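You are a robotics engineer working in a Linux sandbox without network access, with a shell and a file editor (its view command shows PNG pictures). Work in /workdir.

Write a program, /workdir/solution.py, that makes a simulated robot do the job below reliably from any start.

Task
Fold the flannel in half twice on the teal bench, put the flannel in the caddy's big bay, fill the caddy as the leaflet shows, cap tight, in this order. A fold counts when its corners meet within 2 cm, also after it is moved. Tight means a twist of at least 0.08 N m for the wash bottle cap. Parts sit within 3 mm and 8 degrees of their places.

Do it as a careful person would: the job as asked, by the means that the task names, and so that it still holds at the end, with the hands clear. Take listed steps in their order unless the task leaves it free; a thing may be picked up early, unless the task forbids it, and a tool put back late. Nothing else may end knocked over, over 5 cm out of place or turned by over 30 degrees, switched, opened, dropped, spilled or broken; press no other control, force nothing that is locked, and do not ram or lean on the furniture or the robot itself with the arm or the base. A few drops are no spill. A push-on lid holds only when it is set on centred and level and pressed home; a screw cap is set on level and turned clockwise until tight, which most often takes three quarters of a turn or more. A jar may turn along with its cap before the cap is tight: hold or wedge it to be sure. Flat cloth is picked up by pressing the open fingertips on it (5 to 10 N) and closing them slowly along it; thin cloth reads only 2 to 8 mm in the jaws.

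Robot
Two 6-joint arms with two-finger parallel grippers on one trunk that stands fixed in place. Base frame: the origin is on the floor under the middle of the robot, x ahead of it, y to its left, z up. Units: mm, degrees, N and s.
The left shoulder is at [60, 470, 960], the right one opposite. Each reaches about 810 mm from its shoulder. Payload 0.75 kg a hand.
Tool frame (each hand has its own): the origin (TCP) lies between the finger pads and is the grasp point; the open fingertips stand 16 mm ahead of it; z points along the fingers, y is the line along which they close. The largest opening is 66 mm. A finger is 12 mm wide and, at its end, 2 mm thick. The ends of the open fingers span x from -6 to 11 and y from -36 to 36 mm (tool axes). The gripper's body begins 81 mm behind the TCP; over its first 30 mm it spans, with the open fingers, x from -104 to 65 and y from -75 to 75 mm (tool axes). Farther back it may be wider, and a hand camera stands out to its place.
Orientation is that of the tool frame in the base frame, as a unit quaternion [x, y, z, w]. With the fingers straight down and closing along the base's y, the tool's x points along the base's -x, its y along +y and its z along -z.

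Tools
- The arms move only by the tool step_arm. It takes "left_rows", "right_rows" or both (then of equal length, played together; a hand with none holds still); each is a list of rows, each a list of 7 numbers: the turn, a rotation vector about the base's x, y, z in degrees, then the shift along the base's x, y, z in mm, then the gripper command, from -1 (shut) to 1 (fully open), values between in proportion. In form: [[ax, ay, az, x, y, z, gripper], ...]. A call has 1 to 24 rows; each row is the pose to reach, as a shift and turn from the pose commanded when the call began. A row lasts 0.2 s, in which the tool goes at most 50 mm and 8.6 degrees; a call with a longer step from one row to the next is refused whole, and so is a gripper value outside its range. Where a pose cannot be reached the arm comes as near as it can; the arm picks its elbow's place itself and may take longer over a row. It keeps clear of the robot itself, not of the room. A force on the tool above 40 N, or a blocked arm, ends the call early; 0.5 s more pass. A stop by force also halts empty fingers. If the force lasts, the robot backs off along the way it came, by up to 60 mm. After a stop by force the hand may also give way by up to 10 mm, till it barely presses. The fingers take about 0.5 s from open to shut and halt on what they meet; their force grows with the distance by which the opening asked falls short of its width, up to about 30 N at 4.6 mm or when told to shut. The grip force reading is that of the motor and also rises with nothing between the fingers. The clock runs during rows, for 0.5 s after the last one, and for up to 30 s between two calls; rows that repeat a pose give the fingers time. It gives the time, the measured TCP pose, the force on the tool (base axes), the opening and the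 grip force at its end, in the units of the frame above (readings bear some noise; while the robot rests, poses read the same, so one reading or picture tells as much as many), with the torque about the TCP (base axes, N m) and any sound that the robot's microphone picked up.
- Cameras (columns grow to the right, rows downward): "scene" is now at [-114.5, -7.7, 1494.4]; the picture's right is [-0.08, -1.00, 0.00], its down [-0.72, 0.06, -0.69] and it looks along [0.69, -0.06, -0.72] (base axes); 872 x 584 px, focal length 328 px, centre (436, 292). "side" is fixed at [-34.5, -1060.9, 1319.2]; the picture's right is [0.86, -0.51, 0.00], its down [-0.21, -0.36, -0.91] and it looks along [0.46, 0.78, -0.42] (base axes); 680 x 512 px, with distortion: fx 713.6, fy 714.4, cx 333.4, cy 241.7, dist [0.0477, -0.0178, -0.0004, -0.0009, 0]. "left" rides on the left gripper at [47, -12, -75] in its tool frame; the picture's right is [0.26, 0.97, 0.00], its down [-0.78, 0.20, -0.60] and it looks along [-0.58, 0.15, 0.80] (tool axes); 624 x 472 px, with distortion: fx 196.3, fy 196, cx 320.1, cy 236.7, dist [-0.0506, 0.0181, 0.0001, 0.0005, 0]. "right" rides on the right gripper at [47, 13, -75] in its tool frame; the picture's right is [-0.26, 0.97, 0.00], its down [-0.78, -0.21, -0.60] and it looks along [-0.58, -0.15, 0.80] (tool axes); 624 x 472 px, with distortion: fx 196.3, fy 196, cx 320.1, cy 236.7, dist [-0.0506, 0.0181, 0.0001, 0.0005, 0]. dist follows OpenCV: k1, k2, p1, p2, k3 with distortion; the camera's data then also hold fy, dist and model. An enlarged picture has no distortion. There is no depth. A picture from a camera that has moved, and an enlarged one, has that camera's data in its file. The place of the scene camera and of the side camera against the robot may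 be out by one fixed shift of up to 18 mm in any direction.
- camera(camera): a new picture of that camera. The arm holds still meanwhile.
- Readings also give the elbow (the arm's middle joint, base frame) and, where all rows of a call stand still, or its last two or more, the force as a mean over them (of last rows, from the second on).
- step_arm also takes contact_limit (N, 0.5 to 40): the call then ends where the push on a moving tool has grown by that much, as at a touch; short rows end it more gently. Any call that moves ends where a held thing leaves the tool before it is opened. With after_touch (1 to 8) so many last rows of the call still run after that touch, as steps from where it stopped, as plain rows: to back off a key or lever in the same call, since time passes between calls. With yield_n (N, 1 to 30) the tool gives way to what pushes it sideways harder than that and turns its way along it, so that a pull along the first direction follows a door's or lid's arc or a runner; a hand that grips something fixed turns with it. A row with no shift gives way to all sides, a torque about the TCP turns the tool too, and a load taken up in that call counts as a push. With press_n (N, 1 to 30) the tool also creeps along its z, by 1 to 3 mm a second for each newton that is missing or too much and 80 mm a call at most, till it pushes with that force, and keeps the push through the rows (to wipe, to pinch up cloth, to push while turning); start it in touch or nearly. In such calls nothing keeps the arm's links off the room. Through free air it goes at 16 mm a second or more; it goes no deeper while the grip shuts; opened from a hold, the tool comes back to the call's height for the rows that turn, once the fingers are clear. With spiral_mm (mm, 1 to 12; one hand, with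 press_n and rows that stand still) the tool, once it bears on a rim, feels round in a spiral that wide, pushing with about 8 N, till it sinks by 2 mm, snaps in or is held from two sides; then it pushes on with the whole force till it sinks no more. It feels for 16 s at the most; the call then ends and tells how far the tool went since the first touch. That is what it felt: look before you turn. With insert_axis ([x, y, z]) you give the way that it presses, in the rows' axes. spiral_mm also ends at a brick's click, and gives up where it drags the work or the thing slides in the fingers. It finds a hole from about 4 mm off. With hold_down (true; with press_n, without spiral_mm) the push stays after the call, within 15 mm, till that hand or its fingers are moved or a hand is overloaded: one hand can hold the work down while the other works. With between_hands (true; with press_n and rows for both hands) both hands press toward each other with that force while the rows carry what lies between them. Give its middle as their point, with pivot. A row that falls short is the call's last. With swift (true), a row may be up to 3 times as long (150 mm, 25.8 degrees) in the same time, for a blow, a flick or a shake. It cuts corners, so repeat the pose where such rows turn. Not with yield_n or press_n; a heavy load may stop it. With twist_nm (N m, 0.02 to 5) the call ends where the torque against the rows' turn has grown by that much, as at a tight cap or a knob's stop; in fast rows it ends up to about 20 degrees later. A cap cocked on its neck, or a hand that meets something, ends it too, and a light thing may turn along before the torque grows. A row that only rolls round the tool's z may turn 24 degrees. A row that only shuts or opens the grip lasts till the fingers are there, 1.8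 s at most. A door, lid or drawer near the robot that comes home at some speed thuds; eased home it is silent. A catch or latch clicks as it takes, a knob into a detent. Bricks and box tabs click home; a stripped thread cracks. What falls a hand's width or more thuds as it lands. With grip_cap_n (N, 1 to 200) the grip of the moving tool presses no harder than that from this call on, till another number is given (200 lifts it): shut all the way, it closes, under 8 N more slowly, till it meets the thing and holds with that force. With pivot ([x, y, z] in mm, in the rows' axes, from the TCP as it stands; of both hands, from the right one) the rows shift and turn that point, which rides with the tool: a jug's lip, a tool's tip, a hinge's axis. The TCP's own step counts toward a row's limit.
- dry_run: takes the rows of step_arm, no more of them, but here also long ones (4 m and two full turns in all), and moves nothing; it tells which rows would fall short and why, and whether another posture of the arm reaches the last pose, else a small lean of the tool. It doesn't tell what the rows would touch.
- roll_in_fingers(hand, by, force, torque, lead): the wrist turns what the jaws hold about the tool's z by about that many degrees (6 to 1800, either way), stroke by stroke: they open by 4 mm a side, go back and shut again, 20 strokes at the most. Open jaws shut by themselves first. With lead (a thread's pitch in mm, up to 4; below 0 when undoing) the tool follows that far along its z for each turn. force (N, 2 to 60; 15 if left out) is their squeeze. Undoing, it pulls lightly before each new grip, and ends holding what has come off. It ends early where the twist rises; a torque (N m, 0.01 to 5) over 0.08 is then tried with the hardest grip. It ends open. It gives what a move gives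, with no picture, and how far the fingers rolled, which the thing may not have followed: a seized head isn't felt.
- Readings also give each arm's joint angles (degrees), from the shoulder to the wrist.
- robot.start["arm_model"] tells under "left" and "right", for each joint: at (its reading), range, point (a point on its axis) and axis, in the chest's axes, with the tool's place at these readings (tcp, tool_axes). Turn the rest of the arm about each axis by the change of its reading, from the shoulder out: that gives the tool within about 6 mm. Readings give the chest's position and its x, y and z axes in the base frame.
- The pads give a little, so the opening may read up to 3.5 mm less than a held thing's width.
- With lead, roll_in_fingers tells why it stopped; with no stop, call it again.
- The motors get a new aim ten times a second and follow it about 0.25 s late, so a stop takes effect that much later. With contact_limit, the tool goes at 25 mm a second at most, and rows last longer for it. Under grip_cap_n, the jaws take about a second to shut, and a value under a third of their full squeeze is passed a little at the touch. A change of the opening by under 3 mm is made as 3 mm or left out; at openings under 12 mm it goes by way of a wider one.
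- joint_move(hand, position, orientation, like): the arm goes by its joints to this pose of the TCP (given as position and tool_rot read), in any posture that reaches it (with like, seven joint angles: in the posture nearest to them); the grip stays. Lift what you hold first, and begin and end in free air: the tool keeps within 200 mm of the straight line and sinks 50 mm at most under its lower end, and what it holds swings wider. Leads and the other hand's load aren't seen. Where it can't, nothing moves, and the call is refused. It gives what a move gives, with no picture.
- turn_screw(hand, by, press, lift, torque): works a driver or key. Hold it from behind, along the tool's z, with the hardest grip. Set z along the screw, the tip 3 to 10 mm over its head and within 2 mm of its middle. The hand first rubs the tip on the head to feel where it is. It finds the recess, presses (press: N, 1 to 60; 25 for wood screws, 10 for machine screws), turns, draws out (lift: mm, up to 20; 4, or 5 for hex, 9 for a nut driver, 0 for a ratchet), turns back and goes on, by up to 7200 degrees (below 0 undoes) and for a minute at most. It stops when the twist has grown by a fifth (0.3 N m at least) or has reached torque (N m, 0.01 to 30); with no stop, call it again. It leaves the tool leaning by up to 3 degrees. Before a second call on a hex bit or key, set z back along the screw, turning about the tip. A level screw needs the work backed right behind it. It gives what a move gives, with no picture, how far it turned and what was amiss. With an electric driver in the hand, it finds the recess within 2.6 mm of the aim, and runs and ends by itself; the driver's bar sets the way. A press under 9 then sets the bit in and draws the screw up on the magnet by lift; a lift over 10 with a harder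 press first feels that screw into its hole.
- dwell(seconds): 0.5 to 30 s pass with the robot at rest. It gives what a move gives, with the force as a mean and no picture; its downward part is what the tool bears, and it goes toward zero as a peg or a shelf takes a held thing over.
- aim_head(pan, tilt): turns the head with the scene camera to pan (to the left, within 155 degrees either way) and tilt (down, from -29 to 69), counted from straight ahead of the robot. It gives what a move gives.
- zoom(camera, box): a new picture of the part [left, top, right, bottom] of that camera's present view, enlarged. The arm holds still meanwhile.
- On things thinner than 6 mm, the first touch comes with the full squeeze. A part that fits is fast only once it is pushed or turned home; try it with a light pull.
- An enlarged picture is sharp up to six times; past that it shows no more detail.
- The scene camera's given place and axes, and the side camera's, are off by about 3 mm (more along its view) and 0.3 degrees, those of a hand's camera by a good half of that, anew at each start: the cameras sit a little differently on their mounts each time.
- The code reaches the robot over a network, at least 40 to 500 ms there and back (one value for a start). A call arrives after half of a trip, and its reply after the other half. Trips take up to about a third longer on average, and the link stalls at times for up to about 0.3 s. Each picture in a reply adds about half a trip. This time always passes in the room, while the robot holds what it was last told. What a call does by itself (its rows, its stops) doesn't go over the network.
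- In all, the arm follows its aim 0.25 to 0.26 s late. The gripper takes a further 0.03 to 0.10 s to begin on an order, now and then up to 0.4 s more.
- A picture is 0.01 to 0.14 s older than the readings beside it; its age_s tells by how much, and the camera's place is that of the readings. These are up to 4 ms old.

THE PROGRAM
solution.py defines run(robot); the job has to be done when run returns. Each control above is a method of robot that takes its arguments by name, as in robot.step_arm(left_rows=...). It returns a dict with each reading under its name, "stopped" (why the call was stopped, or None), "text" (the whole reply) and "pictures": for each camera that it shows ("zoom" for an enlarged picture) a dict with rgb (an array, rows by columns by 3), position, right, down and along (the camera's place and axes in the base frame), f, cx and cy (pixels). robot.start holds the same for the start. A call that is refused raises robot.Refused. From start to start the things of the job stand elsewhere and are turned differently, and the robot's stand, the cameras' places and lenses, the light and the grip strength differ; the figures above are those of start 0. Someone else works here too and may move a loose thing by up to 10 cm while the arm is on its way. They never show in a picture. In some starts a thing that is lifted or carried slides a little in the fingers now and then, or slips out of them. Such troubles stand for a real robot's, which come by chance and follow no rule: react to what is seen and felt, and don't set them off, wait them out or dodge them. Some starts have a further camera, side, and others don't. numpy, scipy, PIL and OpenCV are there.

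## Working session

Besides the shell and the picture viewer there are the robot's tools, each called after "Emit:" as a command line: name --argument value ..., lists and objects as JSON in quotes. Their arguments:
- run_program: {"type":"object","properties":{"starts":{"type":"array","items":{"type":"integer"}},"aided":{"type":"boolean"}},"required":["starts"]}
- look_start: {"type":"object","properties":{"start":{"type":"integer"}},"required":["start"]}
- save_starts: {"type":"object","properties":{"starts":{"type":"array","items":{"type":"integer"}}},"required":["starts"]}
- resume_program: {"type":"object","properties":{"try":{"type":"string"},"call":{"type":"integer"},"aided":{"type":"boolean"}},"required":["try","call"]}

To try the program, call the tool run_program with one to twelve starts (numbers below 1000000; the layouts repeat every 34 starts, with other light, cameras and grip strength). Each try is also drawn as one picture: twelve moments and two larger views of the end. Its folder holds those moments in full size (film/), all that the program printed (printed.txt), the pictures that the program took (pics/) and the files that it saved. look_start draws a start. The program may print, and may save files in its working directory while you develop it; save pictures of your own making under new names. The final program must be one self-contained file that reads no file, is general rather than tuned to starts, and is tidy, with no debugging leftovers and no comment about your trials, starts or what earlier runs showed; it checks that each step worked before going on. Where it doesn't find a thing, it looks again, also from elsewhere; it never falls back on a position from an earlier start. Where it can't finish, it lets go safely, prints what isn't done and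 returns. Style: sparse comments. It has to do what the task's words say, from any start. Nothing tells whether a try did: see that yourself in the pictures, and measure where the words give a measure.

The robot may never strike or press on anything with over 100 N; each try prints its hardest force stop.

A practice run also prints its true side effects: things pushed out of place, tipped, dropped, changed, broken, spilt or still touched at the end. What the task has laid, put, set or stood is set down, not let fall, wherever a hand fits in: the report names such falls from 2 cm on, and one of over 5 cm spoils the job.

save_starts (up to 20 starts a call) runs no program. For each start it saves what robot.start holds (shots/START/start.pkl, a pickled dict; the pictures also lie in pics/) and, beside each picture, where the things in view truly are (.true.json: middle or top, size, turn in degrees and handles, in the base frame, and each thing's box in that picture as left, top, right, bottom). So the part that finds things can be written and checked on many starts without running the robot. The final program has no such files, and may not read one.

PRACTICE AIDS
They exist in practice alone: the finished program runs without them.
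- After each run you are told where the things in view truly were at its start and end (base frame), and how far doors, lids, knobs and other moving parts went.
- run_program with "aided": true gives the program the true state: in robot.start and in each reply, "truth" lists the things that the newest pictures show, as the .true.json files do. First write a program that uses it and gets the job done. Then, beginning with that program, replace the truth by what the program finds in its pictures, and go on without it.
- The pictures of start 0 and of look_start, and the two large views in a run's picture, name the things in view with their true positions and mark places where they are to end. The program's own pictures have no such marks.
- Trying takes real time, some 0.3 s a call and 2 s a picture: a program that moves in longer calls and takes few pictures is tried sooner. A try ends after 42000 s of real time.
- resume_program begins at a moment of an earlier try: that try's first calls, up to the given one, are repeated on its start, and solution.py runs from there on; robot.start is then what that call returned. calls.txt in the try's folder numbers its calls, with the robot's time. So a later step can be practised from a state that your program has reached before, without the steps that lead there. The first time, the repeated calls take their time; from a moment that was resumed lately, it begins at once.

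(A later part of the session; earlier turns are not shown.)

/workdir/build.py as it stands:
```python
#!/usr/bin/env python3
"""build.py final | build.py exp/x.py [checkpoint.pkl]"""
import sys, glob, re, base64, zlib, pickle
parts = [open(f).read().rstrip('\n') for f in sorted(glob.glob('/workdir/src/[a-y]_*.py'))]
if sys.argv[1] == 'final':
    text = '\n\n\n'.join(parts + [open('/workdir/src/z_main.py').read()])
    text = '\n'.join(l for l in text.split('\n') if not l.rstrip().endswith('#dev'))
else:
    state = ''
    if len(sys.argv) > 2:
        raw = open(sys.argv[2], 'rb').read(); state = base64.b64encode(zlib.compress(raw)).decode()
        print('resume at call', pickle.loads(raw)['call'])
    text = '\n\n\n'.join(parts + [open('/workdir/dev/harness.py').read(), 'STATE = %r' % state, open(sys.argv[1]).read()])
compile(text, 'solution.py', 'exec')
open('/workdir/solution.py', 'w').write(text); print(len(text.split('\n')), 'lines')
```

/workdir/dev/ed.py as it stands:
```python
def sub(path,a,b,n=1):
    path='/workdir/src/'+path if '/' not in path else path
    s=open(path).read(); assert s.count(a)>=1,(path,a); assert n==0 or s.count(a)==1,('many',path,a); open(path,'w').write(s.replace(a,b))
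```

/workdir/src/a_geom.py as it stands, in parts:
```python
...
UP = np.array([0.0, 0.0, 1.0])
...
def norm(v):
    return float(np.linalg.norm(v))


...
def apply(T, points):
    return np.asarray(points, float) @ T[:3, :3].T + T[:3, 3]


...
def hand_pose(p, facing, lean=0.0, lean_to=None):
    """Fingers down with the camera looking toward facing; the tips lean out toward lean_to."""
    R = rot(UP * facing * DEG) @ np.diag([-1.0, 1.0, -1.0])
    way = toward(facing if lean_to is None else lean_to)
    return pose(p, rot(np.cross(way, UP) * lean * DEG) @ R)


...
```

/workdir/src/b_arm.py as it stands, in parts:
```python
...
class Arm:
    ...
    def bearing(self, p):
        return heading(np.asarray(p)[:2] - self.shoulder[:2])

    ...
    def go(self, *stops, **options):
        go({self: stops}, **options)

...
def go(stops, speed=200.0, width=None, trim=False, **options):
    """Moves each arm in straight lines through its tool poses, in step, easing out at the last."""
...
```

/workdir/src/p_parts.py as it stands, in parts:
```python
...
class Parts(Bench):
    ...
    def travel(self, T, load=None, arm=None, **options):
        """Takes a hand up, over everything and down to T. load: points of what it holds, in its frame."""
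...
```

```bash
cd /workdir; cat src/p_parts.py
```

```text
# ---------------------------------------------------------------- the parts

PAD = vec(3.5, 0, 11)
# The ways to hold each kind: height of the pads, width, whether it is round there, squeeze, and a cost.
HOLDS = {
    "weight": [(29, 28, True, 30, 0)],
    "adapter": [(9.5, 38, True, 20, 0)],
    "stylus brush": [(27.5, 24.6, True, 15, 0)],
    "velvet brush": [(22, 34, False, 20, 0)],
    "bottle": [(48, 36, False, 15, 0), (72, 16, True, 20, 35)],
    "cap": [(9.5, 27, True, 12, 0)],
}
# The leaflet's steps: part, its place and turn in the caddy, and the height of what it has to pass over.
SEATS = [("weight", SHORT_PEG, 0, 30.5), ("adapter", TALL_PEG, 0, 42.5), ("adapter", TALL_PEG + 18 * UP, 0, 42.5),
         ("stylus brush", SOCKET, 0, 28), ("velvet brush", LONG_FRAME, 90, RIM), ("bottle", SQUARE_FRAME, 0, 28)]
CAP_ON, CAP_TRAVEL = 73.0, 6.0


class Part:
    def __init__(self, name):
        self.name, self.T, self.seat, self.upset = name, None, None, False

    @property
    def kind(self):
        return KINDS[self.name]


class Parts(Bench):
    """Finds the loose parts and moves them with the right hand."""

    def __init__(self, robot):
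        super().__init__(robot)
        self.parts = [Part(name) for name in KINDS for _ in range(2 if name == "adapter" else 1)]
        self.load = None

    def known(self, but=None):
        for part in self.parts:
            if part.seat is not None:
                part.T = self.caddy @ part.seat
        return [part for part in self.parts if part.T is not None and part is not but]

    def solids(self, but=None):
        room = [Solid(flat_pose(self.right.error[6] - 115, 0), 300, 700, -100, 95),
                Solid(self.leaflet @ pose((87, 0, 0)), 90, 214, 0, 310)]
        return room + caddy_solids(self.caddy) + [s for part in self.known(but) for s in part_solids(part.kind, part.T)]

    # Finding

    def take_stock(self, view, low, high):
        """Brings the places of the loose parts up to date from a view of the bench within these bounds."""
        view = copy.copy(view)
        view.hide(apply(self.caddy, box_corners((-165, -103, 0), (165, 103, RIM))), 1)
        view.hide(apply(self.leaflet, PAGE * (1, 0.98, 1)), 0)
        for part in self.known():
            if part.seat is not None:
                view.hide(apply(part.T, part.kind.points), 2)
        for name, kind in KINDS.items():
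            loose = [part for part in self.parts if part.name == name and part.seat is None]
            rests = kind.rests if any(part.upset for part in loose) else kind.rests[:len(loose) > 0]
            hits = [hit for rest in rests for hit in spot_parts(view, kind, low, high, rest)]
            for score, fit in sorted(hits, key=lambda hit: -hit[0] - 1.5 * hit[1].share):
                moves = [25 if part.T is None else norm((part.T - fit.T)[:2, 3]) for part in loose]
                if loose and min(moves) < 115 and view.sees(view.project(apply(fit.T, kind.middle)), 0):
                    note('  stock', name, score, fit.share, fit.count, fit.T[:3, 3], fit.T[:3, 2])  #dev
                    part = loose.pop(np.argmin(moves))
                    part.T = shifted(fit.T, UP * (BENCH - apply(fit.T, kind.points)[:, 2].min()))
                    view.hide(apply(fit.T, kind.points), 2)

    def outlooks(self, near=None):
        """Views of the bench, with their bounds: from the hand about a place, from the head, then from all over."""
        arm = self.right
        low, high = self.area + vec(-220, -520, 0), self.area + vec(330, -40, 0)
        spots = [low + (high - low) * vec(a, b, 0) for a, b in ((0.6, 0.75), (0.25, 0.75), (0.25, 0.3), (0.7, 0.3))]
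        for spot in ([] if near is None else [near]) + [None] + spots + [self.caddy[:3, 3]]:
            if spot is None:
                self.park(arm)
                yield self.scene(box_corners(low, high + 40 * UP)), low, high
                continue
            way, far = arm.bearing(spot), norm((spot - arm.shoulder)[:2])
            p = arm.shoulder + toward(way) * np.clip(far + 55, 260, 570)
            self.travel(hand_pose(vec(*p[:2], BENCH + 160), way, np.clip((far - 480) / 6, 0, 40)), width=OPEN)
            yield arm.look(np.r_[ring(150, 0), ring(110, 70)] + vec(*spot[:2], BENCH)), spot - 150, spot + 150

    def search(self, wanted, near=None):
        """Looks about until these parts are found. Returns whether they are."""
        for k, (view, low, high) in enumerate(self.outlooks(near)):
            keep_view(view, what='search', low=low, high=high)  #dev
            for part in wanted:
                part.upset |= part.T is None and (k > 1 or near is not None)
            self.take_stock(view, low, high)
            if all(part.T is not None for part in wanted):
                return True
        return False

    def closely(self, part, doubt, view=None):
        """The pose of a part that is about where it is thought to be, as the hand sees it; else None."""
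        view = view or self.right.look(widened(apply(part.T, part.kind.box), 18 + doubt))
        for other in self.known(part):
            if norm(apply(other.T, other.kind.middle) - view.eye) < norm(apply(part.T, part.kind.middle) - view.eye):
                view.hide(apply(other.T, other.kind.points))
        guesses = part.kind.either_way(part.T) if part.upset and part.seat is None else [part.T]
        fit, score, guess = max(((*locate(view, part.kind, T, standing_doubt(part.kind, T, doubt, 2, 1.5 * doubt)), T)
                                 for T in guesses), key=lambda hit: hit[0].share)
        note('  closely', part.name, score, fit.share, fit.count, gap(fit.T, part.T) / vec(1, 1, 1, DEG, DEG, DEG))  #dev
        keep_view(view, what='closely', name=part.name, T=fit.T, guess=part.T)  #dev
        enough = np.interp(score, (0.05, 0.1, 0.35, 0.4, 0.7, 0.9), (1.1, 0.8, 0.6, 0.5, 0.5, 0.38))
        return as_level_as(fit.T, guess) if fit.share > enough else None

    def in_hand(self, part, view, held):
        """The pose of the held part in the tool frame, or None if it is not seen there."""
        guess = view.tool @ held
        axes = lever(guess[:3, 3] - apply(view.tool, PAD)) @ np.kron(np.eye(2), view.tool[:3, :3])
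        for doubt in ((1, 0.4, 1.5, 0.8, 1.2, 0.8), (4, 0.6, 4, 2, 8, 3)):
            fit, score = locate(view, part.kind, guess, axes @ np.diag(doubt * vec(1, 1, 1, DEG, DEG, DEG)))
            note('  in hand', part.name, score, fit.share, fit.count, gap(inv(view.tool) @ fit.T, held) / vec(1, 1, 1, DEG, DEG, DEG))  #dev
            keep_view(view, what='held', name=part.name, T=fit.T, guess=guess)  #dev
            if fit.share > 0.58 and fit.count > 30:
                return inv(view.tool) @ fit.T
        return None

    def caddy_in(self, view):
        """The caddy's pose as this view from the hand shows it."""
        for part in self.known():
            view.hide(apply(part.T, part.kind.points), 4)
        view.hide(apply(self.caddy, box_corners((-22, -93, 10), (155, 93, 24))))
        sigma = vec(2, 2, 2, 0.3 * DEG, 0.3 * DEG, 0.5 * DEG)
        fit = fit_caddy(view, self.caddy, np.diag(sigma ** 2))
        note('  caddy', fit.share, fit.count, gap(fit.T, self.caddy) / vec(1, 1, 1, DEG, DEG, DEG))  #dev
        if fit.share < 0.55 or fit.count < 60:
            return None
        self.caddy = flat_pose(*fit.T[:2, 3], heading(fit.T[:3, 0]))
        return fit.T

    # Planning

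    def awkwardness(self, T):
        """A cost of this pose for the right arm; infinite if it is out of its range."""
        arm = self.right
        roll = abs(wrap(facing_of(T) - arm.bearing(T[:3, 3])))
        stretch, (bend, down) = arm.stretch(T), arm.bend(T)
        if stretch > -3 or roll > 125 or bend > 115 or down < 0 or apply(T, BODY)[:, 2].min() < BENCH + 7:
            return np.inf
        return roll / 15 + max(0, stretch + 25) / 4 + max(0, 22 - bend)

    def grasps(self, part):
        """Ways to take a part, cheapest first: cost, tool pose in the part's frame, hold."""
        ways = []
        for hold in HOLDS[part.name]:
            height, _, is_round, _, cost = hold
            if lies(part.T):
                foot = heading(-part.T[:3, 2])
                poses = [(lean / 10, inv(part.T) @ hand_pose(apply(part.T, UP * (height + 1.5)), foot + turn, lean, foot))
                         for turn in (0, 180) for lean in (45, 38, 52, 0)]
            elif not stands(part.T):
                poses = [(0, inv(part.T) @ hand_pose(apply(part.T, UP * (height - 2.5)), facing, 53)) for facing in range(0, 360, 15)]
            else:
                poses = [(abs(lean) / 2 + 2 * abs(side) + 40 * bool(side),
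                          hand_pose((0, 0, height + abs(lean) / 20), facing, lean) @ pose(R=rot((side * DEG, 0, 0))))
                         for facing in range(0, 360, 15 if is_round else part.kind.turn)
                         for lean in (0, 8, 16, 23, 30, 36, 42, 48, -8, -16)
                         for side in ((0,) if is_round else (0, -10, 10, -20, 20, -30, 30))]
            ways += [(cost + more + self.awkwardness(part.T @ G @ pose(-PAD)), G @ pose(-PAD), hold) for more, G in poses]
        ways = [way for way in ways if way[0] < np.inf]
        solids = self.solids(part)
        for hold in HOLDS[part.name]:
            chosen = [k for k, way in enumerate(ways) if way[2] is hold]
            if chosen:
                poses = [part.T @ ways[k][1] @ pose((0, 0, -back)) for k in chosen for back in (0, 25)]
                room = clearance(poses, hand_points(min(hold[1] + 18, OPEN)), solids).reshape(-1, 2).min(1)
                for k, free in zip(chosen, room):
                    ways[k] = (ways[k][0] + crowding(free), *ways[k][1:])
        return sorted((way for way in ways if way[0] < np.inf), key=lambda way: way[0])

    def placings(self, part, held, width, target):
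        """The cheapest way to have the held part at this pose, or at one that looks the same: cost and pose."""
        turns = [target @ flat_pose(0, 0, yaw, 0) for yaw in range(0, 360, part.kind.turn or 15)]
        poses = [T @ inv(held) for T in turns]
        costs = [self.awkwardness(T) + self.awkwardness(shifted(T, 40 * UP)) if T[2, 2] < -0.55 else np.inf for T in poses]
        room = clearance(poses, hand_points(width + 10), self.solids(part))
        return min(((cost / 2 + crowding(free), T) for cost, free, T in zip(costs, room, turns)), key=lambda way: way[0])

    def travel(self, T, load=None, arm=None, **options):
        """Takes a hand up, over everything and down to T. load: points of what it holds, in its frame."""
        arm = arm or self.right
        arm.sync()
        points = hand_points(arm.width) if load is None else np.r_[hand_points(arm.width), load]
        solids = self.solids() + [Solid(flat_pose(0, 0), 2000, 2000, -100, 20 if load is not None else 85)]
        for height in range(0, 260, 10):
            ends = [arm.raised(end, height) for end in (arm.aim, T)]
            way = arm.arc(*ends, 25)
            if clearance(way, points, solids).min() >= 14:
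                break
        arm.go(ends[0], *arm.arc(*ends)[1:], T, **options)

    # Handling

    def still_fits(self, part, G, doubt):
        """Brings the part's pose up to date from close by. Returns whether the planned grasp of it is still good."""
        planned, part.T = part.T, self.closely(part, doubt)
        if part.T is None or norm(gap(part.T, planned) * vec(1, 1, 0, 0, 0, 40)) > 15:
            return False
        return self.right.stretch(part.T @ G) < 0

    def pick(self, part, target, near=None):
        """Takes a part so that it can be brought to the target. The load is then: part, pose in the hand, hold."""
        arm = self.right
        for _ in range(6):
            if part.T is None and not self.search([part], near):
                raise Trouble(f"the {part.name} was not found")
            ways = self.grasps(part)
            if not ways:
                raise Trouble(f"there is no way to take the {part.name}")
            cost, G, hold = min(((cost + min(self.placings(part, inv(G), hold[1], target)[0], 100), G, hold)
                                 for cost, G, hold in ways[:25]), key=lambda way: way[0])
            note('pick', part.name, cost, 'tilt', 180 - tilt_of(G), 'facing', facing_of(part.T @ G), hold)  #dev
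            opening, near = min(hold[1] + 18, OPEN), apply(part.T, part.kind.middle)
            above = max(part.kind.height - hold[0], 15 * lies(part.T)) + 14
            self.travel(part.T @ G @ pose((0, 0, -above - 30)), width=opening)
            if not self.still_fits(part, G, 6):
                continue
            arm.go(part.T @ G @ pose((0, 0, -above)), speed=80, trim=True)
            if not self.still_fits(part, G, 2):
                continue
            arm.go(part.T @ G, speed=50, trim=True)
            arm.settle(part.T @ G, PAD, within=1.2, depth=1.5, turn=2.0, tries=4)
            held = inv(arm.T) @ part.T
            arm.set_width(hold[1] + 5)
            arm.set_width(0, grip_cap_n=hold[3])
            note('  gripped', arm.width, float(arm.value('grasp_force')), gap(held, inv(G))[:3])  #dev
            if abs(arm.width - hold[1] + 1) < 4:
                self.load, part.T = (part, shifted(held, vec(0, -apply(held, UP * hold[0])[1], 0)), hold), None
                return
            self.let_go(part, hold)
        raise Trouble(f"the {part.name} could not be picked up")

    def let_go(self, part, hold):
        arm, self.load = self.right, None
        arm.set_width(min(hold[1] + 9, OPEN), 2)
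        arm.go(arm.aim @ pose((0, 0, -(part.kind.height - hold[0] + 25))), speed=60)

    def held_now(self, part, held, around):
        """Looks at the held part and at these points. Returns the view, and the part's pose in the hand."""
        arm = self.right
        view = arm.look(np.r_[apply(arm.T @ held, widened(part.kind.box, 8)), around])
        seen = self.in_hand(part, view, held)
        if seen is None and arm.width < 10:
            raise Stopped("the fingers hold nothing")
        held = held if seen is None else seen
        view.hide(apply(view.tool @ held, part.kind.points), 5)
        return view, held

    def insert(self, part, held, hold, seat, top):
        """Brings the held part over its seat, lowers it and lets go once it has gone in; else sets it down."""
        arm = self.right
        cost, target = self.placings(part, held, hold[1], self.caddy @ seat)
        if cost == np.inf or not hold[2] and abs(held[1, 2]) > 0.1:
            return self.set_down(part, held, hold)
        seat = inv(self.caddy) @ target
        over = top - seat[2, 3]
        self.travel(shifted(target, UP * (over + 12)) @ inv(held), apply(held, part.kind.points[::7]), speed=130)
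        for _ in range(5):
            view, held = self.held_now(part, held, apply(target, ring(80, 0)))
            caddy = self.caddy_in(view)
            if caddy is None:
                caddy = self.regain_caddy(part, held)
                self.travel(shifted(caddy @ seat, UP * (over + 12)) @ inv(held), apply(held, part.kind.points[::7]))
            target = caddy @ seat
            foot, ready = held[:3, 3], shifted(target, UP * (over + 3)) @ inv(held)
            arm.go(ready, speed=40, trim=True)
            arm.settle(ready, foot, within=1.0, depth=1.5, turn=1.2)
            if norm((apply(arm.T, foot) - target[:3, 3])[:2]) > 4:
                continue
            arm.go(shifted(target, UP * max(over - 8, -1)) @ inv(held), speed=25, trim=True)
            note('  entered', apply(arm.T, foot) - target[:3, 3], over, arm.value('wrist_force'))  #dev
            if apply(arm.T, foot)[2] - target[2, 3] < over - 4:
                arm.go(shifted(target, -2 * UP) @ inv(held), speed=35)
                note('  down', apply(arm.T, foot) - target[:3, 3], arm.value('wrist_force'))  #dev
                if np.abs(apply(arm.T, foot) - target[:3, 3]).max() < 4:
                    part.seat = seat
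                    return self.let_go(part, hold)
            arm.go(shifted(target, UP * (over + 7)) @ inv(held), speed=40)
        self.set_down(part, held, hold)

    def regain_caddy(self, part, held):
        """With a part in the hand: finds the caddy again in a wide view, or else with the scene camera."""
        view = self.right.look()
        view.hide(apply(view.tool @ held, part.kind.points), 5)
        caddy = self.caddy_in(view)
        if caddy is None:
            self.find_caddy()
        return self.caddy if caddy is None else caddy

    def set_down(self, part, held, hold):
        """Puts the held part on a free place of the bench where it is easy to take up again;
        on its side, unless it stood upright."""
        arm, kind, solids = self.right, part.kind, self.solids(part)
        spots = self.area + lattice((-120, -350, 0), (160, -170, 0), 20)
        room = np.min([solid.distance(spots + 10 * UP) for solid in solids], 0)
        spot = spots[np.argmax(np.minimum(room, 90) - abs(np.linalg.norm((spots - arm.shoulder)[:, :2], axis=1) - 400) / 8)]
        rest = np.eye(4)
        if not stands(arm.T @ held):
            rest = kind.on_side @ pose(R=rot(UP * -heading(held[2, :3]) * DEG))
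        turns = [flat_pose(*spot[:2], arm.bearing(spot) + yaw) @ rest for yaw in range(-180, 180, 15)]
        room = clearance([T @ inv(held) for T in turns], hand_points(hold[1] + 10), solids)
        again = [self.awkwardness(hand_pose(spot, heading(-T[:3, 2]), 45 * lies(T))) for T in turns]
        target = turns[np.argmin([self.awkwardness(T @ inv(held)) + min(crowding(free), 500) + min(cost, 100) * lies(T)
                                  for T, free, cost in zip(turns, room, again)])]
        note('set down', part.name, spot)  #dev
        self.travel(shifted(target, 20 * UP) @ inv(held), apply(held, kind.points[::7]), speed=130)
        held = self.held_now(part, held, ring(50, 0) + spot)[1]
        arm.go(shifted(target, 6 * UP) @ inv(held), speed=40, trim=True)
        arm.go(shifted(target, -2 * UP) @ inv(held), speed=25, trim=True)
        part.T = target
        self.let_go(part, hold)

    def unload(self):
        if self.load:
            self.rise(self.right, self.right.aim[2, 3] - BENCH + 35)
            self.set_down(*self.load)

    def seated(self, part):
        """How far over its seat the part is seen to stand; None if it is not seen there."""
        self.known()
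        view = self.right.look(np.r_[apply(part.T, part.kind.box), apply(self.caddy @ part.seat, ring(80, 0))])
        caddy = self.caddy_in(copy.copy(view))
        part.T = (self.caddy if caddy is None else caddy) @ part.seat
        planned, seen = part.T, self.closely(part, 2, view)
        if seen is None or norm((seen - planned)[:2, 3]) > 3:
            return None
        return seen[2, 3] - planned[2, 3]

    def put(self, name, seat, top):
        """Puts a part of this kind in a seat of the caddy, and sees that it is there."""
        arm, near = self.right, None
        part = min((part for part in self.parts if part.name == name and part.seat is None), key=lambda part: part.T is None)
        for _ in range(8):
            try:
                self.unload()
                self.pick(part, self.caddy @ seat, near)
                arm.go(arm.raised(arm.aim, arm.aim[2, 3] - BENCH + 15), speed=50)
                self.insert(*self.load, seat, top)
            except Stopped:
                if not self.load or arm.width < 10:
                    near, part.T, part.seat = apply(arm.T, PAD), None, None
                    self.let_go(part, HOLDS[name][0])
                continue
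            if part.seat is not None:
                rise = self.seated(part)
                note('SEATED', name, rise)  #dev
                if rise is not None and -6 < rise < 3.5:
                    return
                part.seat = None
        raise Trouble(f"the {name} could not be put in its place")

    # The cap

    def about(self, cap, roll):
        middle = apply(cap.T, 8 * UP)
        return hand_pose(middle, self.right.bearing(middle) + roll) @ pose((-1.5, 0, -PAD[2]))

    def twist(self, cap, by, step):
        """Grips the cap from above and turns it clockwise. Returns whether it resisted."""
        arm, resisted = self.right, False
        turns = np.arange(by / 2, -by / 2 - 0.1, -step)
        arm.go(*(self.about(cap, turn) for turn in np.linspace(arm.roll, turns[0], 4)[1:]), width=42, speed=120)
        arm.settle(self.about(cap, turns[0]), PAD, within=1.0, depth=1.5, turn=1.2)
        arm.set_width(32)
        arm.set_width(0, grip_cap_n=17)
        try:
            if abs(arm.width - 25.5) < 3:
                arm.follow([self.about(cap, turn) for turn in turns[1:]], twist_nm=0.12)
        except Stopped as stop:
            resisted = "torque" in str(stop)
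        note('  twist', by, resisted, turns[0] - arm.roll, arm.width, arm.value('wrist_torque'), arm.value('wrist_force'))  #dev
        arm.set_width(42)
        arm.sync()
        return resisted

    def unhooked(self, cap):
        """How high the cap stands. One that is caught on a fingertip comes free as the loose jaws roll round it."""
        arm, low = self.right, cap.T
        for roll in (40, 60, 80, None):
            rise = self.seated(cap)
            if rise is not None or roll is None:
                return rise
            cap.T = low
            arm.set_width(31)
            arm.go(self.about(cap, arm.roll + roll * np.sign(0.5 - arm.roll)), speed=60)
            arm.set_width(42, 2)

    def screw_down(self, cap):
        """Turns the cap until it is down on the bottle and twice in a row resists the twist."""
        arm = self.right
        self.known()
        arm.go(hand_pose(apply(cap.T, 45 * UP), arm.facing), width=42, speed=80)
        rise, stops = self.seated(cap), 0
        for _ in range(14):
            if rise is None or stops == 2:
                break
            cap.T = shifted(cap.T, rise * UP)
            stops = stops + 1 if self.twist(cap, *((45, 2.5) if stops else (230, 4.8))) else 0
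            rise = self.unhooked(cap)
            note('CAP', rise, stops, [(t['yaw'], t['foot_top_z'][0], t['centre']) for n in ('wash bottle cap', 'record wash bottle') for t in true_thing(self.robot, n)])  #dev
        arm.go(shifted(arm.aim, 40 * UP), speed=60)
        return stops == 2 and rise is not None and rise < -CAP_TRAVEL / 2

    def fill(self):
        self.search(self.parts)
        for name, at, yaw, top in SEATS[sum(part.seat is not None for part in self.parts):]:
            self.put(name, pose(at) @ flat_pose(0, 0, yaw, 0), top)
            checkpoint(self, 'part%d' % sum(p.seat is not None for p in self.parts))  #dev

    def cap_bottle(self):
        bottle, cap = (next(part for part in self.parts if part.name == name) for name in ("bottle", "cap"))
        if cap.seat is None:
            self.put("cap", bottle.seat @ pose((0, 0, CAP_ON)), FLOOR + bottle.kind.height)
        checkpoint(self, 'capon')  #dev
        if not self.screw_down(cap):
            raise Trouble("the cap is not screwed tight")


def crowding(free):
    return np.inf if free < 2.5 else max(0, 12 - free) ** 2 / 3
```

```bash
cd /workdir; cat src/b_arm.py src/y_job.py src/z_main.py src/m_bench.py
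```

```text
# ---------------------------------------------------------------- arms

JOINTS = [0, 1, 3, 4, 5, 6]
LINKS, REACH = 606.0, 597.0
WRIST = 200.0
TIP = 16.0
OPEN = 66.0
STIFFNESS = vec(250e3, 500e3, 400e3, 60e3, 150e3, 20e3)
# Unknowns of an arm: joint zeros, foot shift and turn, camera mount shift and turn, sag.
DOUBT = np.r_[[2 * DEG] * 6, 11, 11, 5, [0.35 * DEG] * 3, [0.5] * 3, [0.25 * DEG] * 3, [0.3 * DEG] * 2]


class Arm:
    """One arm, moved in the bench's frame. It learns how its readings differ from where it truly is."""

    def __init__(self, robot, side):
        self.robot, self.side, self.reply = robot, side, robot.start
        model = robot.start["arm_model"][side]
        chest = np.array(robot.start["chest position"], float)
        self.home = np.radians(model["at"])[JOINTS]
        self.limits = np.radians(model["range"])[JOINTS]
        self.limits[2, 0] = 19 * DEG
        self.points = np.array(model["point"], float)[JOINTS] + chest
        self.axes = unit(np.array(model["axis"], float)[JOINTS])
        self.tool = pose(np.array(model["tcp"]) + chest, square_up(np.array(model["tool_axes"]).T))
        self.shoulder = self.points[1]
        self.error = np.zeros(len(DOUBT))
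        self.error_cov = np.diag(DOUBT ** 2)
        self.sightings = []
        self.grip = 1.0
        self.take(robot.start)
        self.wide = View(robot.start["pictures"][side])
        self.mounts, self.lenses = [inv(self.read) @ self.wide.told], []
        self.lens = self.mounts[0]
        self.find_fingers(self.wide)
        self.rest()

    def _chain(self, q):
        R, t = np.eye(3), np.zeros(3)
        points, axes = np.zeros((6, 3)), np.zeros((6, 3))
        for j in range(6):
            points[j], axes[j] = R @ self.points[j] + t, R @ self.axes[j]
            turn = rot(axes[j] * (q[j] - self.home[j]))
            R, t = turn @ R, turn @ (t - points[j]) + points[j]
        T = pose(t, R) @ self.tool
        return T, np.r_[np.cross(axes, T[:3, 3] - points).T, axes.T], points

    def _true(self, q, error=None):
        e = self.error if error is None else error
        T, J, points = self._chain(q)
        out = [norm((points[4] - points[j])[:2]) / 500 for j in (1, 2)]
        T, J, _ = self._chain(q + e[:6] + np.r_[0, e[18:20] * out, 0, 0, 0])
        foot = pose(self.shoulder + e[6:9], rot(e[9:12])) @ pose(-self.shoulder)
        return foot @ T, J

    def _solve(self, T, q, forward):
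        """The joint angles, on from q, that come nearest to this pose."""
        (low, high), tried = self.limits.T, []
        for _ in range(30):
            now, J = forward(q)[:2]
            miss = gap(T, now) * vec(1, 1, 1, 200, 200, 200)
            tried.append((norm(miss), q))
            if norm(miss) < 0.01:
                break
            J = J * vec(1, 1, 1, 200, 200, 200)[:, None]
            for _ in range(3):
                step = np.linalg.solve(J.T @ J + 4 * np.eye(6), J.T @ miss)
                blocked = (q <= low) & (step < 0) | (q >= high) & (step > 0)
                if not blocked.any():
                    break
                J[:, blocked] = 0
            q = np.clip(q + step * 0.4 / max(np.abs(step).max(), 0.4), low, high)
        return min(tried, key=lambda pair: pair[0])[1]

    def take(self, reply):
        self.reply = reply
        x, y, z, w = unit(self.value("tool_rot"))
        R = rot(unit(vec(x, y, z)) * 2 * np.arctan2(norm(vec(x, y, z)), w))
        self.read = pose(self.value("position"), R)
        self.q = self._solve(self.read, np.radians(self.value("joint angles"))[JOINTS], self._chain)

    def value(self, name):
        return np.array(self.reply[f"{self.side}_{name}"], float)

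    @property
    def T(self):
        return self._true(self.q)[0] @ inv(self._chain(self.q)[0]) @ self.read

    @property
    def facing(self):
        return facing_of(self.aim)

    @property
    def roll(self):
        return wrap(self.facing - self.bearing(self.aim[:3, 3]))

    @property
    def width(self):
        return float(self.value("width"))

    def stretch(self, T):
        """How far beyond reach this tool pose lies (negative: within). Low down, the shoulder's range shortens it."""
        to = apply(T, (0, 0, -WRIST)) - self.shoulder - self.error[6:9]
        kink = 77.2 * DEG - self.limits[1, 1] - self.error[1] - np.arcsin(to[2] / norm(to))
        return norm(to) - min(REACH, LINKS * np.cos(max(kink, 0)))

    def bend(self, T):
        """By how many degrees the wrist is bent in this tool pose: in all, and downward."""
        to = apply(T, (0, 0, -WRIST)) - self.shoulder
        rise = np.arcsin(to[2] / norm(to)) - np.arccos(min(norm(to) / LINKS, 1))
        along, under = (T[:3, 2] @ (toward(heading(to)) * np.cos(a) + UP * np.sin(a)) for a in (rise, rise - np.pi / 2))
        return np.degrees(np.arccos(along)), np.degrees(np.arctan2(under, along))

    def bearing(self, p):
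        return heading(np.asarray(p)[:2] - self.shoulder[:2])

    # Seeing

    def _camera(self, q, error):
        return self._true(q, error)[0] @ self.lens @ pose(error[12:15], rot(error[15:18]))

    def _camera_slopes(self, q):
        T = self._camera(q, self.error)
        return T, np.stack([gap(self._camera(q, self.error + d), T) / d.sum()
                            for d in np.diag(DOUBT * 0.01)], 1)

    def camera_cov(self):
        H = self._camera_slopes(self.q)[1]
        return H @ self.error_cov @ H.T + spread(0.5, 0.15)

    def placed(self, view):
        view.tool = self.T
        view.T = view.tool @ self.lens @ pose(self.error[12:15], rot(self.error[15:18]))
        return view

    def look(self, around=None):
        """A picture from the hand, enlarged about these points if any are given."""
        if around is None:
            picture = self.robot.camera(camera=self.side)["pictures"][self.side]
        else:
            box = self.placed(copy.copy(self.wide)).box_about(around)
            picture = self.robot.zoom(camera=self.side, box=box)["pictures"]["zoom"]
        view = View(picture)
        self.mounts = self.mounts[-30:] + [inv(self.read) @ view.told]
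        self.read = view.told @ inv(mean_pose(self.mounts))
        self.q = self._solve(self.read, self.q, self._chain)
        self.placed(view)
        for side in (-1, 1):
            for part in FINGER:
                view.hide(apply(view.tool, (part + vec(0, self.width / 2, 0)) * vec(1, side, 1)))
        return view

    def find_fingers(self, view):
        lens = fit_fingers(view, mean_pose(self.mounts), self.width)
        if lens is not None:
            self.lenses.append(lens)
            self.lens = mean_pose(self.lenses)

    def learn(self, camera, cov):
        """Takes in that the camera, at the present joint readings, truly stands at this pose."""
        self.sightings.append((self.q.copy(), camera, np.linalg.inv(cov + spread(0.3, 0.08))))
        for _ in range(3):
            A, b = np.diag(DOUBT ** -2), -self.error / DOUBT ** 2
            for q, seen, weight in self.sightings:
                T, H = self._camera_slopes(q)
                miss = gap(seen, T)
                weight = weight / (1 + (miss @ weight @ miss / 60 if _ else 0))
                A, b = A + H.T @ weight @ H, b + H.T @ weight @ miss
            self.error_cov = np.linalg.inv(A)
            self.error = self.error + self.error_cov @ b
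        self.aim = self._true(self.goal)[0]

    # Moving

    def _lead(self, q):
        """How far each joint's command has to lead it: by its sag, by its friction on the side it moves to,
        and by what it gives under the tool's downward push."""
        T, J, points = self._chain(q)
        out = norm(((T[:3, 3] + points[4]) / 2 - self.shoulder)[:2])
        low = vec(-0.32, 0.1 - 0.0042 * out, -0.92, -0.04, -0.17, -0.2)
        high = vec(0.3, 0.28 - 0.0014 * out, -0.14, 0.08, 0.12, 0.25)
        return ((high + low) + self.trend * (high - low)) / 2 * DEG + self.bias - self.push * J[2] / STIFFNESS

    def rest(self):
        """Takes the arm to be held just where it is, as it is after a stop."""
        self.trend, self.bias, self.push, self.adrift = np.zeros(6), np.zeros(6), 0.0, True
        self.command, self.aim, self.goal = self._chain(self.q + self._lead(self.q))[0], self.T, self.q

    def sync(self):
        """In free air: sets the commanded pose outright, if a stop has left it unknown, and bends a straight elbow."""
        if not self.adrift:
            return
        self.rest()
        T = self.commands([self.raised(self.aim, -99)])[0]
        half = rotvec_of(T[:3, :3]) / 2
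        quaternion = np.r_[unit(half) * np.sin(norm(half)), np.cos(norm(half))]
        try:
            self.take(self.robot.joint_move(hand=self.side, position=T[:3, 3].tolist(), orientation=quaternion.tolist(),
                                             like=self.value("joint angles").tolist()))
        except self.robot.Refused:
            return self.rest()
        self.command, self.aim, self.goal, self.adrift = T, self.T, self.q, False

    def commands(self, path, trim=False):
        """The commands that take the tool along these poses. With trim, the last move's miss is made up for."""
        q, commands = self.q, []
        if path[-1][2, 3] > self.aim[2, 3] + 8:
            self.push = 0.0
        for T in path:
            goal = self._solve(T, q, self._true)
            trend = np.clip(self.trend + (goal - q) / (0.08 * DEG), -1, 1)
            if trim and not commands:
                gain = np.where(trend * self.trend > 0, 1.0, 0.55) * vec(0.7, 0.7, 0.65, 0.45, 0.45, 0.45)
                self.bias = np.clip(self.bias + gain * (self.goal - q), -1.5 * DEG, 1.5 * DEG)
            self.bias = self.bias * np.exp(-np.abs(goal - q).max() / (40 * DEG))
            q, self.trend = goal, trend
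            commands.append(self.holding(q))
        self.aim, self.goal = path[-1], q
        return commands

    def holding(self, q):
        aim = q + self._lead(q)
        aim[2] = max(aim[2], 15 * DEG)
        return self._chain(aim)[0]

    def follow(self, path, width=None, trim=False, **options):
        """Plays tool poses, one a row."""
        play({self: (self.commands(path, trim), self.grip_for(width))}, **options)

    def grip_for(self, width):
        return self.grip if width is None else np.clip(np.asarray(width) / 33 - 1, -1, 1)

    def go(self, *stops, **options):
        go({self: stops}, **options)

    def raised(self, T, height):
        """T lifted to at least this height over the bench, and drawn in if it has to be."""
        T = shifted(T, UP * max(BENCH + height - T[2, 3], 0))
        while self.stretch(T) > 0:
            T = shifted(T, -2 * toward(self.bearing(T[:3, 3])))
        return T

    def arc(self, start, end, step=130.0):
        """Poses from start to end on an arc about the shoulder, so as to stay within reach and not wind the wrist up."""
        def unswung(T):
            way = self.bearing(T[:3, 3])
            turn = rot(UP * -way * DEG)
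            roll = wrap(facing_of(T) - way)
            return vec(way, roll), pose(turn @ (T[:3, 3] - self.shoulder), rot(UP * -roll * DEG) @ turn @ T[:3, :3])

        (a, A), (b, B) = unswung(start), unswung(end)
        count = int(max(norm(end[:3, 3] - start[:3, 3]), 3 * abs(b - a)[1], 200 * norm(gap(B, A)[3:])) / step) + 1
        poses = []
        for s in np.linspace(0, 1, count + 1):
            (way, roll), T = (a + (b - a) * s) * DEG, nudged(A, gap(B, A) * s)
            poses.append(self.raised(pose(self.shoulder + rot(UP * way) @ T[:3, 3], rot(UP * (way + roll)) @ T[:3, :3]), -99))
        return poses[:-1] + [end]

    def swing(self, T, speed=230.0, **options):
        self.go(*self.arc(self.aim, T)[1:], speed=speed, **options)

    def settle(self, T, point=(0, 0, 0), within=0.8, depth=1.2, turn=1.0, tries=6):
        """Corrects the pose until this point of the tool lies so near to where T would have it."""
        for left in range(tries, -1, -1):
            now = self.T
            miss, twist = apply(T, point) - apply(now, point), gap(T, now)[3:]
            near = norm(miss[:2]) <= within and abs(miss[2]) <= depth and norm(twist) <= turn * DEG
            note('   settle', miss, twist / DEG)  #dev
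            if near or not left:
                return near
            R = rot(twist * np.clip(2 * norm(twist) / (turn * DEG) - 1, 0, 1)) @ now[:3, :3]
            miss[2] *= np.clip(2 * abs(miss[2]) / depth - 1, 0, 1)
            goal = pose(apply(now, point) + miss - R @ np.asarray(point, float), R)
            self.follow([goal], trim=True)

    def set_width(self, width, rows=1, **options):
        set_widths([self], width, rows, **options)


def play(moves, **options):
    """Sends commanded poses and grips, the same number for each arm."""
    arms = list(moves)
    count = len(moves[arms[0]][0])
    rows = {arm: [] for arm in arms}
    last = {arm: arm.command for arm in arms}
    for k in range(count):
        steps = {arm: gap(moves[arm][0][k], last[arm]) for arm in arms}
        parts = int(max(max(norm(d[:3]) / 49, norm(d[3:]) / (8.4 * DEG)) for d in steps.values())) + 1
        for arm in arms:
            grip = np.broadcast_to(moves[arm][1], count)[k]
            rows[arm] += [(nudged(last[arm], steps[arm] * (i + 1) / parts), grip) for i in range(parts)]
            last[arm] = moves[arm][0][k]
    for first in range(0, len(rows[arms[0]]), 24):
        call = {}
        for arm in arms:
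            batch = [(gap(T, arm.command), grip) for T, grip in rows[arm][first:first + 24]]
            call[f"{arm.side}_rows"] = [[float(v) for v in (*np.degrees(d[3:]), *d[:3], grip)] for d, grip in batch]
        reply = arms[0].robot.step_arm(**call, **options)
        stop = reply["stopped"] or next((name for name in reply if "out of reach" in name), None)
        for arm in arms:
            arm.take(reply)
            arm.command, arm.grip = rows[arm][first:first + 24][-1]
            if norm(gap(arm.command, arm.read) * vec(1, 1, 1, 200, 200, 200)) > 70:
                stop = stop or f"the {arm.side} hand did not get there"
        if stop:
            for arm in arms:
                arm.rest()
            raise Stopped(stop)


def go(stops, speed=200.0, width=None, trim=False, **options):
    """Moves each arm in straight lines through its tool poses, in step, easing out at the last."""
    paths = {arm: [arm.aim] for arm in stops}
    legs = list(zip(*stops.values()))
    for leg in legs:
        steps = {arm: gap(T, paths[arm][-1]) for arm, T in zip(stops, leg)}
        shift, turn = (max(norm(d[part]) for d in steps.values()) for part in (slice(3), slice(3, 6)))
        count = int(max(shift / (0.2 * speed), turn / (min(7.5, speed / 15) * DEG))) + 1
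        shares = np.arange(1, count + 1) / count
        if leg is legs[-1] and max(shift, 200 * turn) / count > 10:
            shares = np.r_[shares[:-1], 1 - 0.4 / count, 1 - 0.12 / count, 1 - 0.02 / count, 1]
        for arm, path in paths.items():
            path += [nudged(path[-1], steps[arm] * s) for s in shares]
    play({arm: (arm.commands(path[1:], trim), arm.grip_for(width)) for arm, path in paths.items()}, **options)


def set_widths(arms, width, rows=1, **options):
    """Moves the fingers, over so many rows, with the arms still."""
    play({arm: ([arm.command] * rows, np.linspace(arm.grip, arm.grip_for(width), rows + 1)[1:])
          for arm in arms}, **options)
# ---------------------------------------------------------------- the job

class Job(Folding):
    def steps(self):
        return [("make out the bench", self.get_ready), ("fold the flannel twice", self.fold_twice),
                ("put it in the big bay", self.stow), ("fill the caddy", self.fill), ("screw the cap on tight", self.cap_bottle)]

    def attempt(self, step):
        """Runs a step. Returns what kept it from working, if anything did."""
        try:
            step()
        except (Trouble, self.robot.Refused, ValueError, np.linalg.LinAlgError) as trouble:
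            note('TROUBLE', traceback.format_exc())  #dev
            return trouble
        return None

    def do(self, steps):
        for k, (_, step) in enumerate(steps):
            for _ in range(3):
                trouble = self.attempt(step)
                if not trouble:
                    break
                self.stand_back()
            else:
                print(f"Not done: {'; '.join(name for name, _ in steps[k:])} ({trouble})")
                return
        self.stand_back()

    def stand_back(self):
        for step in (self.unload, self.let_be, self.park_both):
            self.attempt(step)
def run(robot):
    job = Job(robot)
    job.do(job.steps())
# ---------------------------------------------------------------- getting to know the bench

class Bench:
    """The two arms and the scene camera, brought into one frame by way of the caddy."""

    def __init__(self, robot):
        self.robot = robot
        self.hands = self.left, self.right = Arm(robot, "left"), Arm(robot, "right")
        self.scene_fix = np.eye(4)
        self.caddy = self.area = self.leaflet = None

    def scene(self, around=None):
        """A scene picture, enlarged about these points if any are given."""
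        if around is None:
            view = self.wide = View(self.robot.camera(camera="scene")["pictures"]["scene"])
        else:
            self.wide.T = self.scene_fix @ self.wide.told
            view = View(self.robot.zoom(camera="scene", box=self.wide.box_about(around))["pictures"]["zoom"])
        view.T = self.scene_fix @ view.told
        return view

    def rise(self, arm, height):
        for _ in range(3):
            with suppress(Stopped):
                if arm.aim[2, 3] < BENCH + height - 10:
                    arm.go(arm.raised(arm.aim, height))
            arm.sync()

    def park(self, arm):
        side = np.sign(arm.shoulder[1])
        target = hand_pose(arm.shoulder + vec(270, -20 * side, 80), 0)
        self.rise(arm, 170)
        if norm(gap(target, arm.T)[:3]) > 40:
            arm.swing(target)

    def park_both(self):
        for arm in self.hands:
            self.park(arm)

    def find_caddy(self):
        """Finds the caddy with the scene camera; the first sight of it fixes that camera's place."""
        self.park_both()
        for pan, tilt in ((-4, 49), (-4, 58), (-25, 49), (20, 49), (-4, 40)):
            first = self.caddy is None
            doubt = vec(12, 12, 11, 0.35 * DEG, 0.35 * DEG, 2 * DEG) if first else vec(8, 8, 1, 0.2 * DEG, 0.2 * DEG, 2 * DEG)
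            self.robot.aim_head(pan=pan, tilt=tilt)
            score, rough = spot_caddy(self.scene())
            if score < 0.25:
                continue
            fit = fit_caddy(self.scene(apply(rough, OUTLINE * 1.12)), rough, np.diag(doubt ** 2))
            note('survey', score, fit.share, fit.count, fit.T[:3, 3], rotvec_of(fit.T[:3, :3]) / DEG)  #dev
            if fit.share > (0.55 if first else 0.4):
                self.caddy = flat_pose(*fit.T[:2, 3], heading(fit.T[:3, 0]))
                if first:
                    self.scene_fix, self.area = self.caddy @ inv(fit.T), self.caddy[:3, 3].copy()
                    self.wide.T = self.scene_fix @ self.wide.told
                if self.leaflet is None:
                    self.leaflet = spot_leaflet(self.wide, self.caddy)
                if self.leaflet is not None:
                    return
        raise Trouble("the caddy and its leaflet were not found")

    def follow_caddy(self, view):
        """Brings the caddy's place up to date from a scene view, or else looks for it anew."""
        fit = fit_caddy(view, self.caddy, np.diag(vec(4, 4, 1, 0.2 * DEG, 0.2 * DEG, 1.5 * DEG) ** 2))
        note('follow', fit.share, fit.count, gap(fit.T, self.caddy) / vec(1, 1, 1, DEG, DEG, DEG))  #dev
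        if fit.share < 0.55:
            return self.find_caddy()
        self.caddy = flat_pose(*fit.T[:2, 3], heading(fit.T[:3, 0]))

    def sight(self, arm, view):
        """Corrects an arm's model, and the view, by the caddy in its picture."""
        M = lever(self.caddy[:3, 3] - view.eye)
        fit = fit_caddy(view, self.caddy, M @ arm.camera_cov() @ M.T)
        camera = self.caddy @ inv(fit.T) @ view.T
        note('sight', arm.side, fit.share, fit.count, gap(camera, view.T) / vec(1, 1, 1, DEG, DEG, DEG))  #dev
        if fit.share < 0.55 or fit.count < 120:
            return False
        M = lever(view.eye - self.caddy[:3, 3])
        arm.learn(camera, M @ np.linalg.inv(fit.info + 1e-6 * np.eye(6)) @ M.T)
        view.T = camera
        return True

    def calibrate(self, arm):
        middle = apply(self.caddy, (-30, 0, 0))
        way, far = arm.bearing(middle), norm((middle - arm.shoulder)[:2])
        good = 0
        for swing, back, height, turn, lean in ((0, 140, 190, 0, 0), (16, 170, 140, 25, 0), (-16, 60, 140, -25, 20),
                                                (0, 230, 130, 0, 25), (8, 40, 150, 45, -8), (-8, 120, 220, -10, 0)):
            p = arm.shoulder + toward(way + swing) * min(far - back, 540 + 2 * lean)
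            p[2] = BENCH + height
            facing = heading(middle - p)
            arm.swing(hand_pose(p, way + np.clip(wrap(facing - way) + turn, -70, 70), lean, way + swing))
            view = arm.look()
            arm.find_fingers(view)
            good += self.sight(arm, view)
            if good == 5:
                break
        return good >= 3

    def get_ready(self):
        self.find_caddy()
        for arm in self.hands:
            for _ in range(3):
                if self.calibrate(arm):
                    break
                self.find_caddy()
            else:
                raise Trouble(f"the {arm.side} hand could not make out the caddy")
            self.park(arm)
        checkpoint(self, 'cal')  #dev
```

```bash
cd /workdir/dev; cat > /tmp/e.py <<'EOF'
from ed import sub
sub('p_parts.py', """        arm.go(hand_pose(apply(cap.T, 45 * UP), arm.facing), width=42, speed=80)
        rise, stops""", """        above = apply(cap.T, 45 * UP)
        if norm(above - arm.aim[:3, 3]) > 60:
            self.travel(hand_pose(above, arm.bearing(above)), width=42)
        arm.go(hand_pose(above, arm.facing), width=42, speed=80)
        rise, stops""")
EOF
python3 - < /tmp/e.py; cd ..; cat exp/all.py; cat dev/harness.py; ./build.py exp/all.py
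```

```text
def experiment(job):
    job.do(job.steps()[job.caddy is not None:])
    cloth_note(job, job.scene(widened(job.bay[None, :3, 3], 240)), 'packet')
# ---- dev harness (never in the final file)
import pickle, time, base64, zlib, traceback
np.set_printoptions(linewidth=200, suppress=True, precision=2)
_NOTES = []
class Logged:
    def __init__(s, robot, first=0):
        s._r = robot; s.n = first; s.start = robot.start; s.Refused = robot.Refused; s.log = [(first, 'start', {}, s._slim(robot.start))]
        s.truth = {}; s._truth(robot.start); s.clock = robot.start.get('clock', 0)
    def _truth(s, r):
        t = r.get('truth')
        if t: s.last_truth = t
    def _slim(s, r):
        r = dict(r); r['pictures'] = {k: {a: b for a, b in p.items() if a != 'rgb'} for k, p in (r.get('pictures') or {}).items()}
        return r
    def __getattr__(s, name):
        f = getattr(s._r, name)
        def call(**kw):
            r = f(**kw); s.n += 1; s.log.append((s.n, name, kw, s._slim(r))); s._truth(r); s.clock = r.get('clock', s.clock)
            if r.get('stopped'): note('STOP', r['stopped'])
            if 'heard' in r.get('text', ''): note('SOUND', [l for l in r['text'].split('\n') if 'heard' in l])
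            return r
        return call
_ROBOT = [None]
def note(*a):
    r = _ROBOT[0]
    line = ('[%d %.0fs] ' % (r.n, r.clock) if r else '') + ' '.join(('%.2f' % x) if isinstance(x, float) else str(x) for x in a)
    _NOTES.append(line)
    if r is None: print(line)
    else:
        with open('notes.txt', 'a') as f: f.write(line + '\n')
KEPT = ('Part', 'Solid', 'Pattern')
def _plain(o):
    if isinstance(o, View): return ('__view__', {k: v for k, v in o.__dict__.items() if k not in ('rgb', 'hidden')})
    if type(o).__name__ in KEPT: return ('__obj__', type(o).__name__, _plain(o.__dict__))
    if isinstance(o, dict): return {k: _plain(v) for k, v in o.items() if k not in ('robot', 'pictures', 'dev_at')}
    if type(o) in (list, tuple): return type(o)(_plain(v) for v in o)
    if type(o).__name__ == 'Arm': return ('__arm__', o.side)
    return o
def checkpoint(job, name):
    if _ROBOT[0] is None: return
    st = dict(call=job.robot.n, job=_plain(job.__dict__), left=_plain(job.left.__dict__), right=_plain(job.right.__dict__))
    pickle.dump(st, open('ck_%s.pkl' % name, 'wb')); note('CHECKPOINT', name)
def restore(robot, st):
    job = Job.__new__(Job); arms = {side: Arm.__new__(Arm) for side in ('left', 'right')}
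    def back(o):
        if type(o) is tuple and len(o) > 1 and isinstance(o[0], str):
            if o[0] == '__arm__': return arms[o[1]]
            if o[0] == '__view__':
                v = View.__new__(View); v.__dict__.update(o[1]); v.hidden = np.zeros(v.size[::-1].astype(int), bool); return v
            if o[0] == '__obj__':
                c = globals()[o[1]]; v = c.__new__(c); v.__dict__.update(back(o[2])); return v
        if isinstance(o, dict): return {k: back(v) for k, v in o.items()}
        if type(o) in (list, tuple): return type(o)(back(v) for v in o)
        return o
    for side, a in arms.items(): a.adrift = False; a.push = 0.0; a.__dict__.update(back(st[side])); a.robot = robot; a.limits[2, 0] = 19 * DEG
    job.__dict__.update(back(st['job'])); job.robot = robot
    job.__dict__.setdefault('area', job.caddy[:3, 3].copy())
    if isinstance(job.leaflet, Solid): job.leaflet = inv(job.leaflet.back) @ pose((-87, 0, 0))
    job.__dict__.setdefault('load', None)
    job.__dict__.setdefault('parts', [Part(name) for name in KINDS for _ in range(2 if name == 'adapter' else 1)])
    job.__dict__.setdefault('pattern', None); job.hands = job.left, job.right
    for p in job.parts: p.__dict__.setdefault('upset', False)
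    return job
def keep(name, **things):
    pickle.dump(_plain(things), open('%s.pkl' % name, 'wb'))
def keep_view(view, **more):
    if _ROBOT[0] is None: return
    d = dict(view.__dict__); d['hidden'] = zlib.compress(np.packbits(d['hidden']).tobytes()); d['jpg'] = cv2.imencode('.png', d.pop('rgb'))[1]
    pickle.dump(dict(view=('__view__', d), truth=_ROBOT[0].__dict__.get('last_truth'), **_plain(more)), open('view_%03d.pkl' % _ROBOT[0].n, 'wb'))
def true_thing(robot, name):
    return [t for t in robot.__dict__.get('last_truth', []) if t['name'] == name]
def run(robot):
    st = pickle.loads(zlib.decompress(base64.b64decode(STATE))) if STATE else None
    robot = Logged(robot, st['call'] if st else 0); _ROBOT[0] = robot; t0 = time.time()
    try:
        experiment(restore(robot, st) if st else Job(robot))
    except Exception:
        note(traceback.format_exc()); print(traceback.format_exc()[-150:])
    note('END wall', time.time() - t0, 'cpu', time.process_time())
    pickle.dump(robot.log, open('log.pkl', 'wb'))
def tip_height(arm):
    return min(apply(arm.T, (x, y * arm.width / 2, TIP))[2] for x in (-2, 10) for y in (-1, 1)) - BENCH
def cloth_note(job, view, what, **more):
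    keep_view(view, what=what, **more)
    f = true_thing(job.robot, 'flannel'); c = true_thing(job.robot, 'record care caddy')
    if c: job.off = np.r_[job.caddy[:2, 3] - c[0]['centre'][:2], 0]
    if not f: return
    P = np.array(f[0]['own_corners']) + getattr(job, 'off', 0) - UP * BENCH
    D = np.linalg.norm(P[:, None] - P[None], axis=2)
    note('   TRUE', what, np.round(P).astype(int).tolist(), 'top', f[0]['top_z'] - BENCH, 'AB %.0f DC %.0f max %.0f' % (D[0, 3], D[1, 2], D.max()))
def _stopped(self, *a):
    Exception.__init__(self, *a); note('STOPPED', *a)
Stopped.__init__ = _stopped
2327 lines
```

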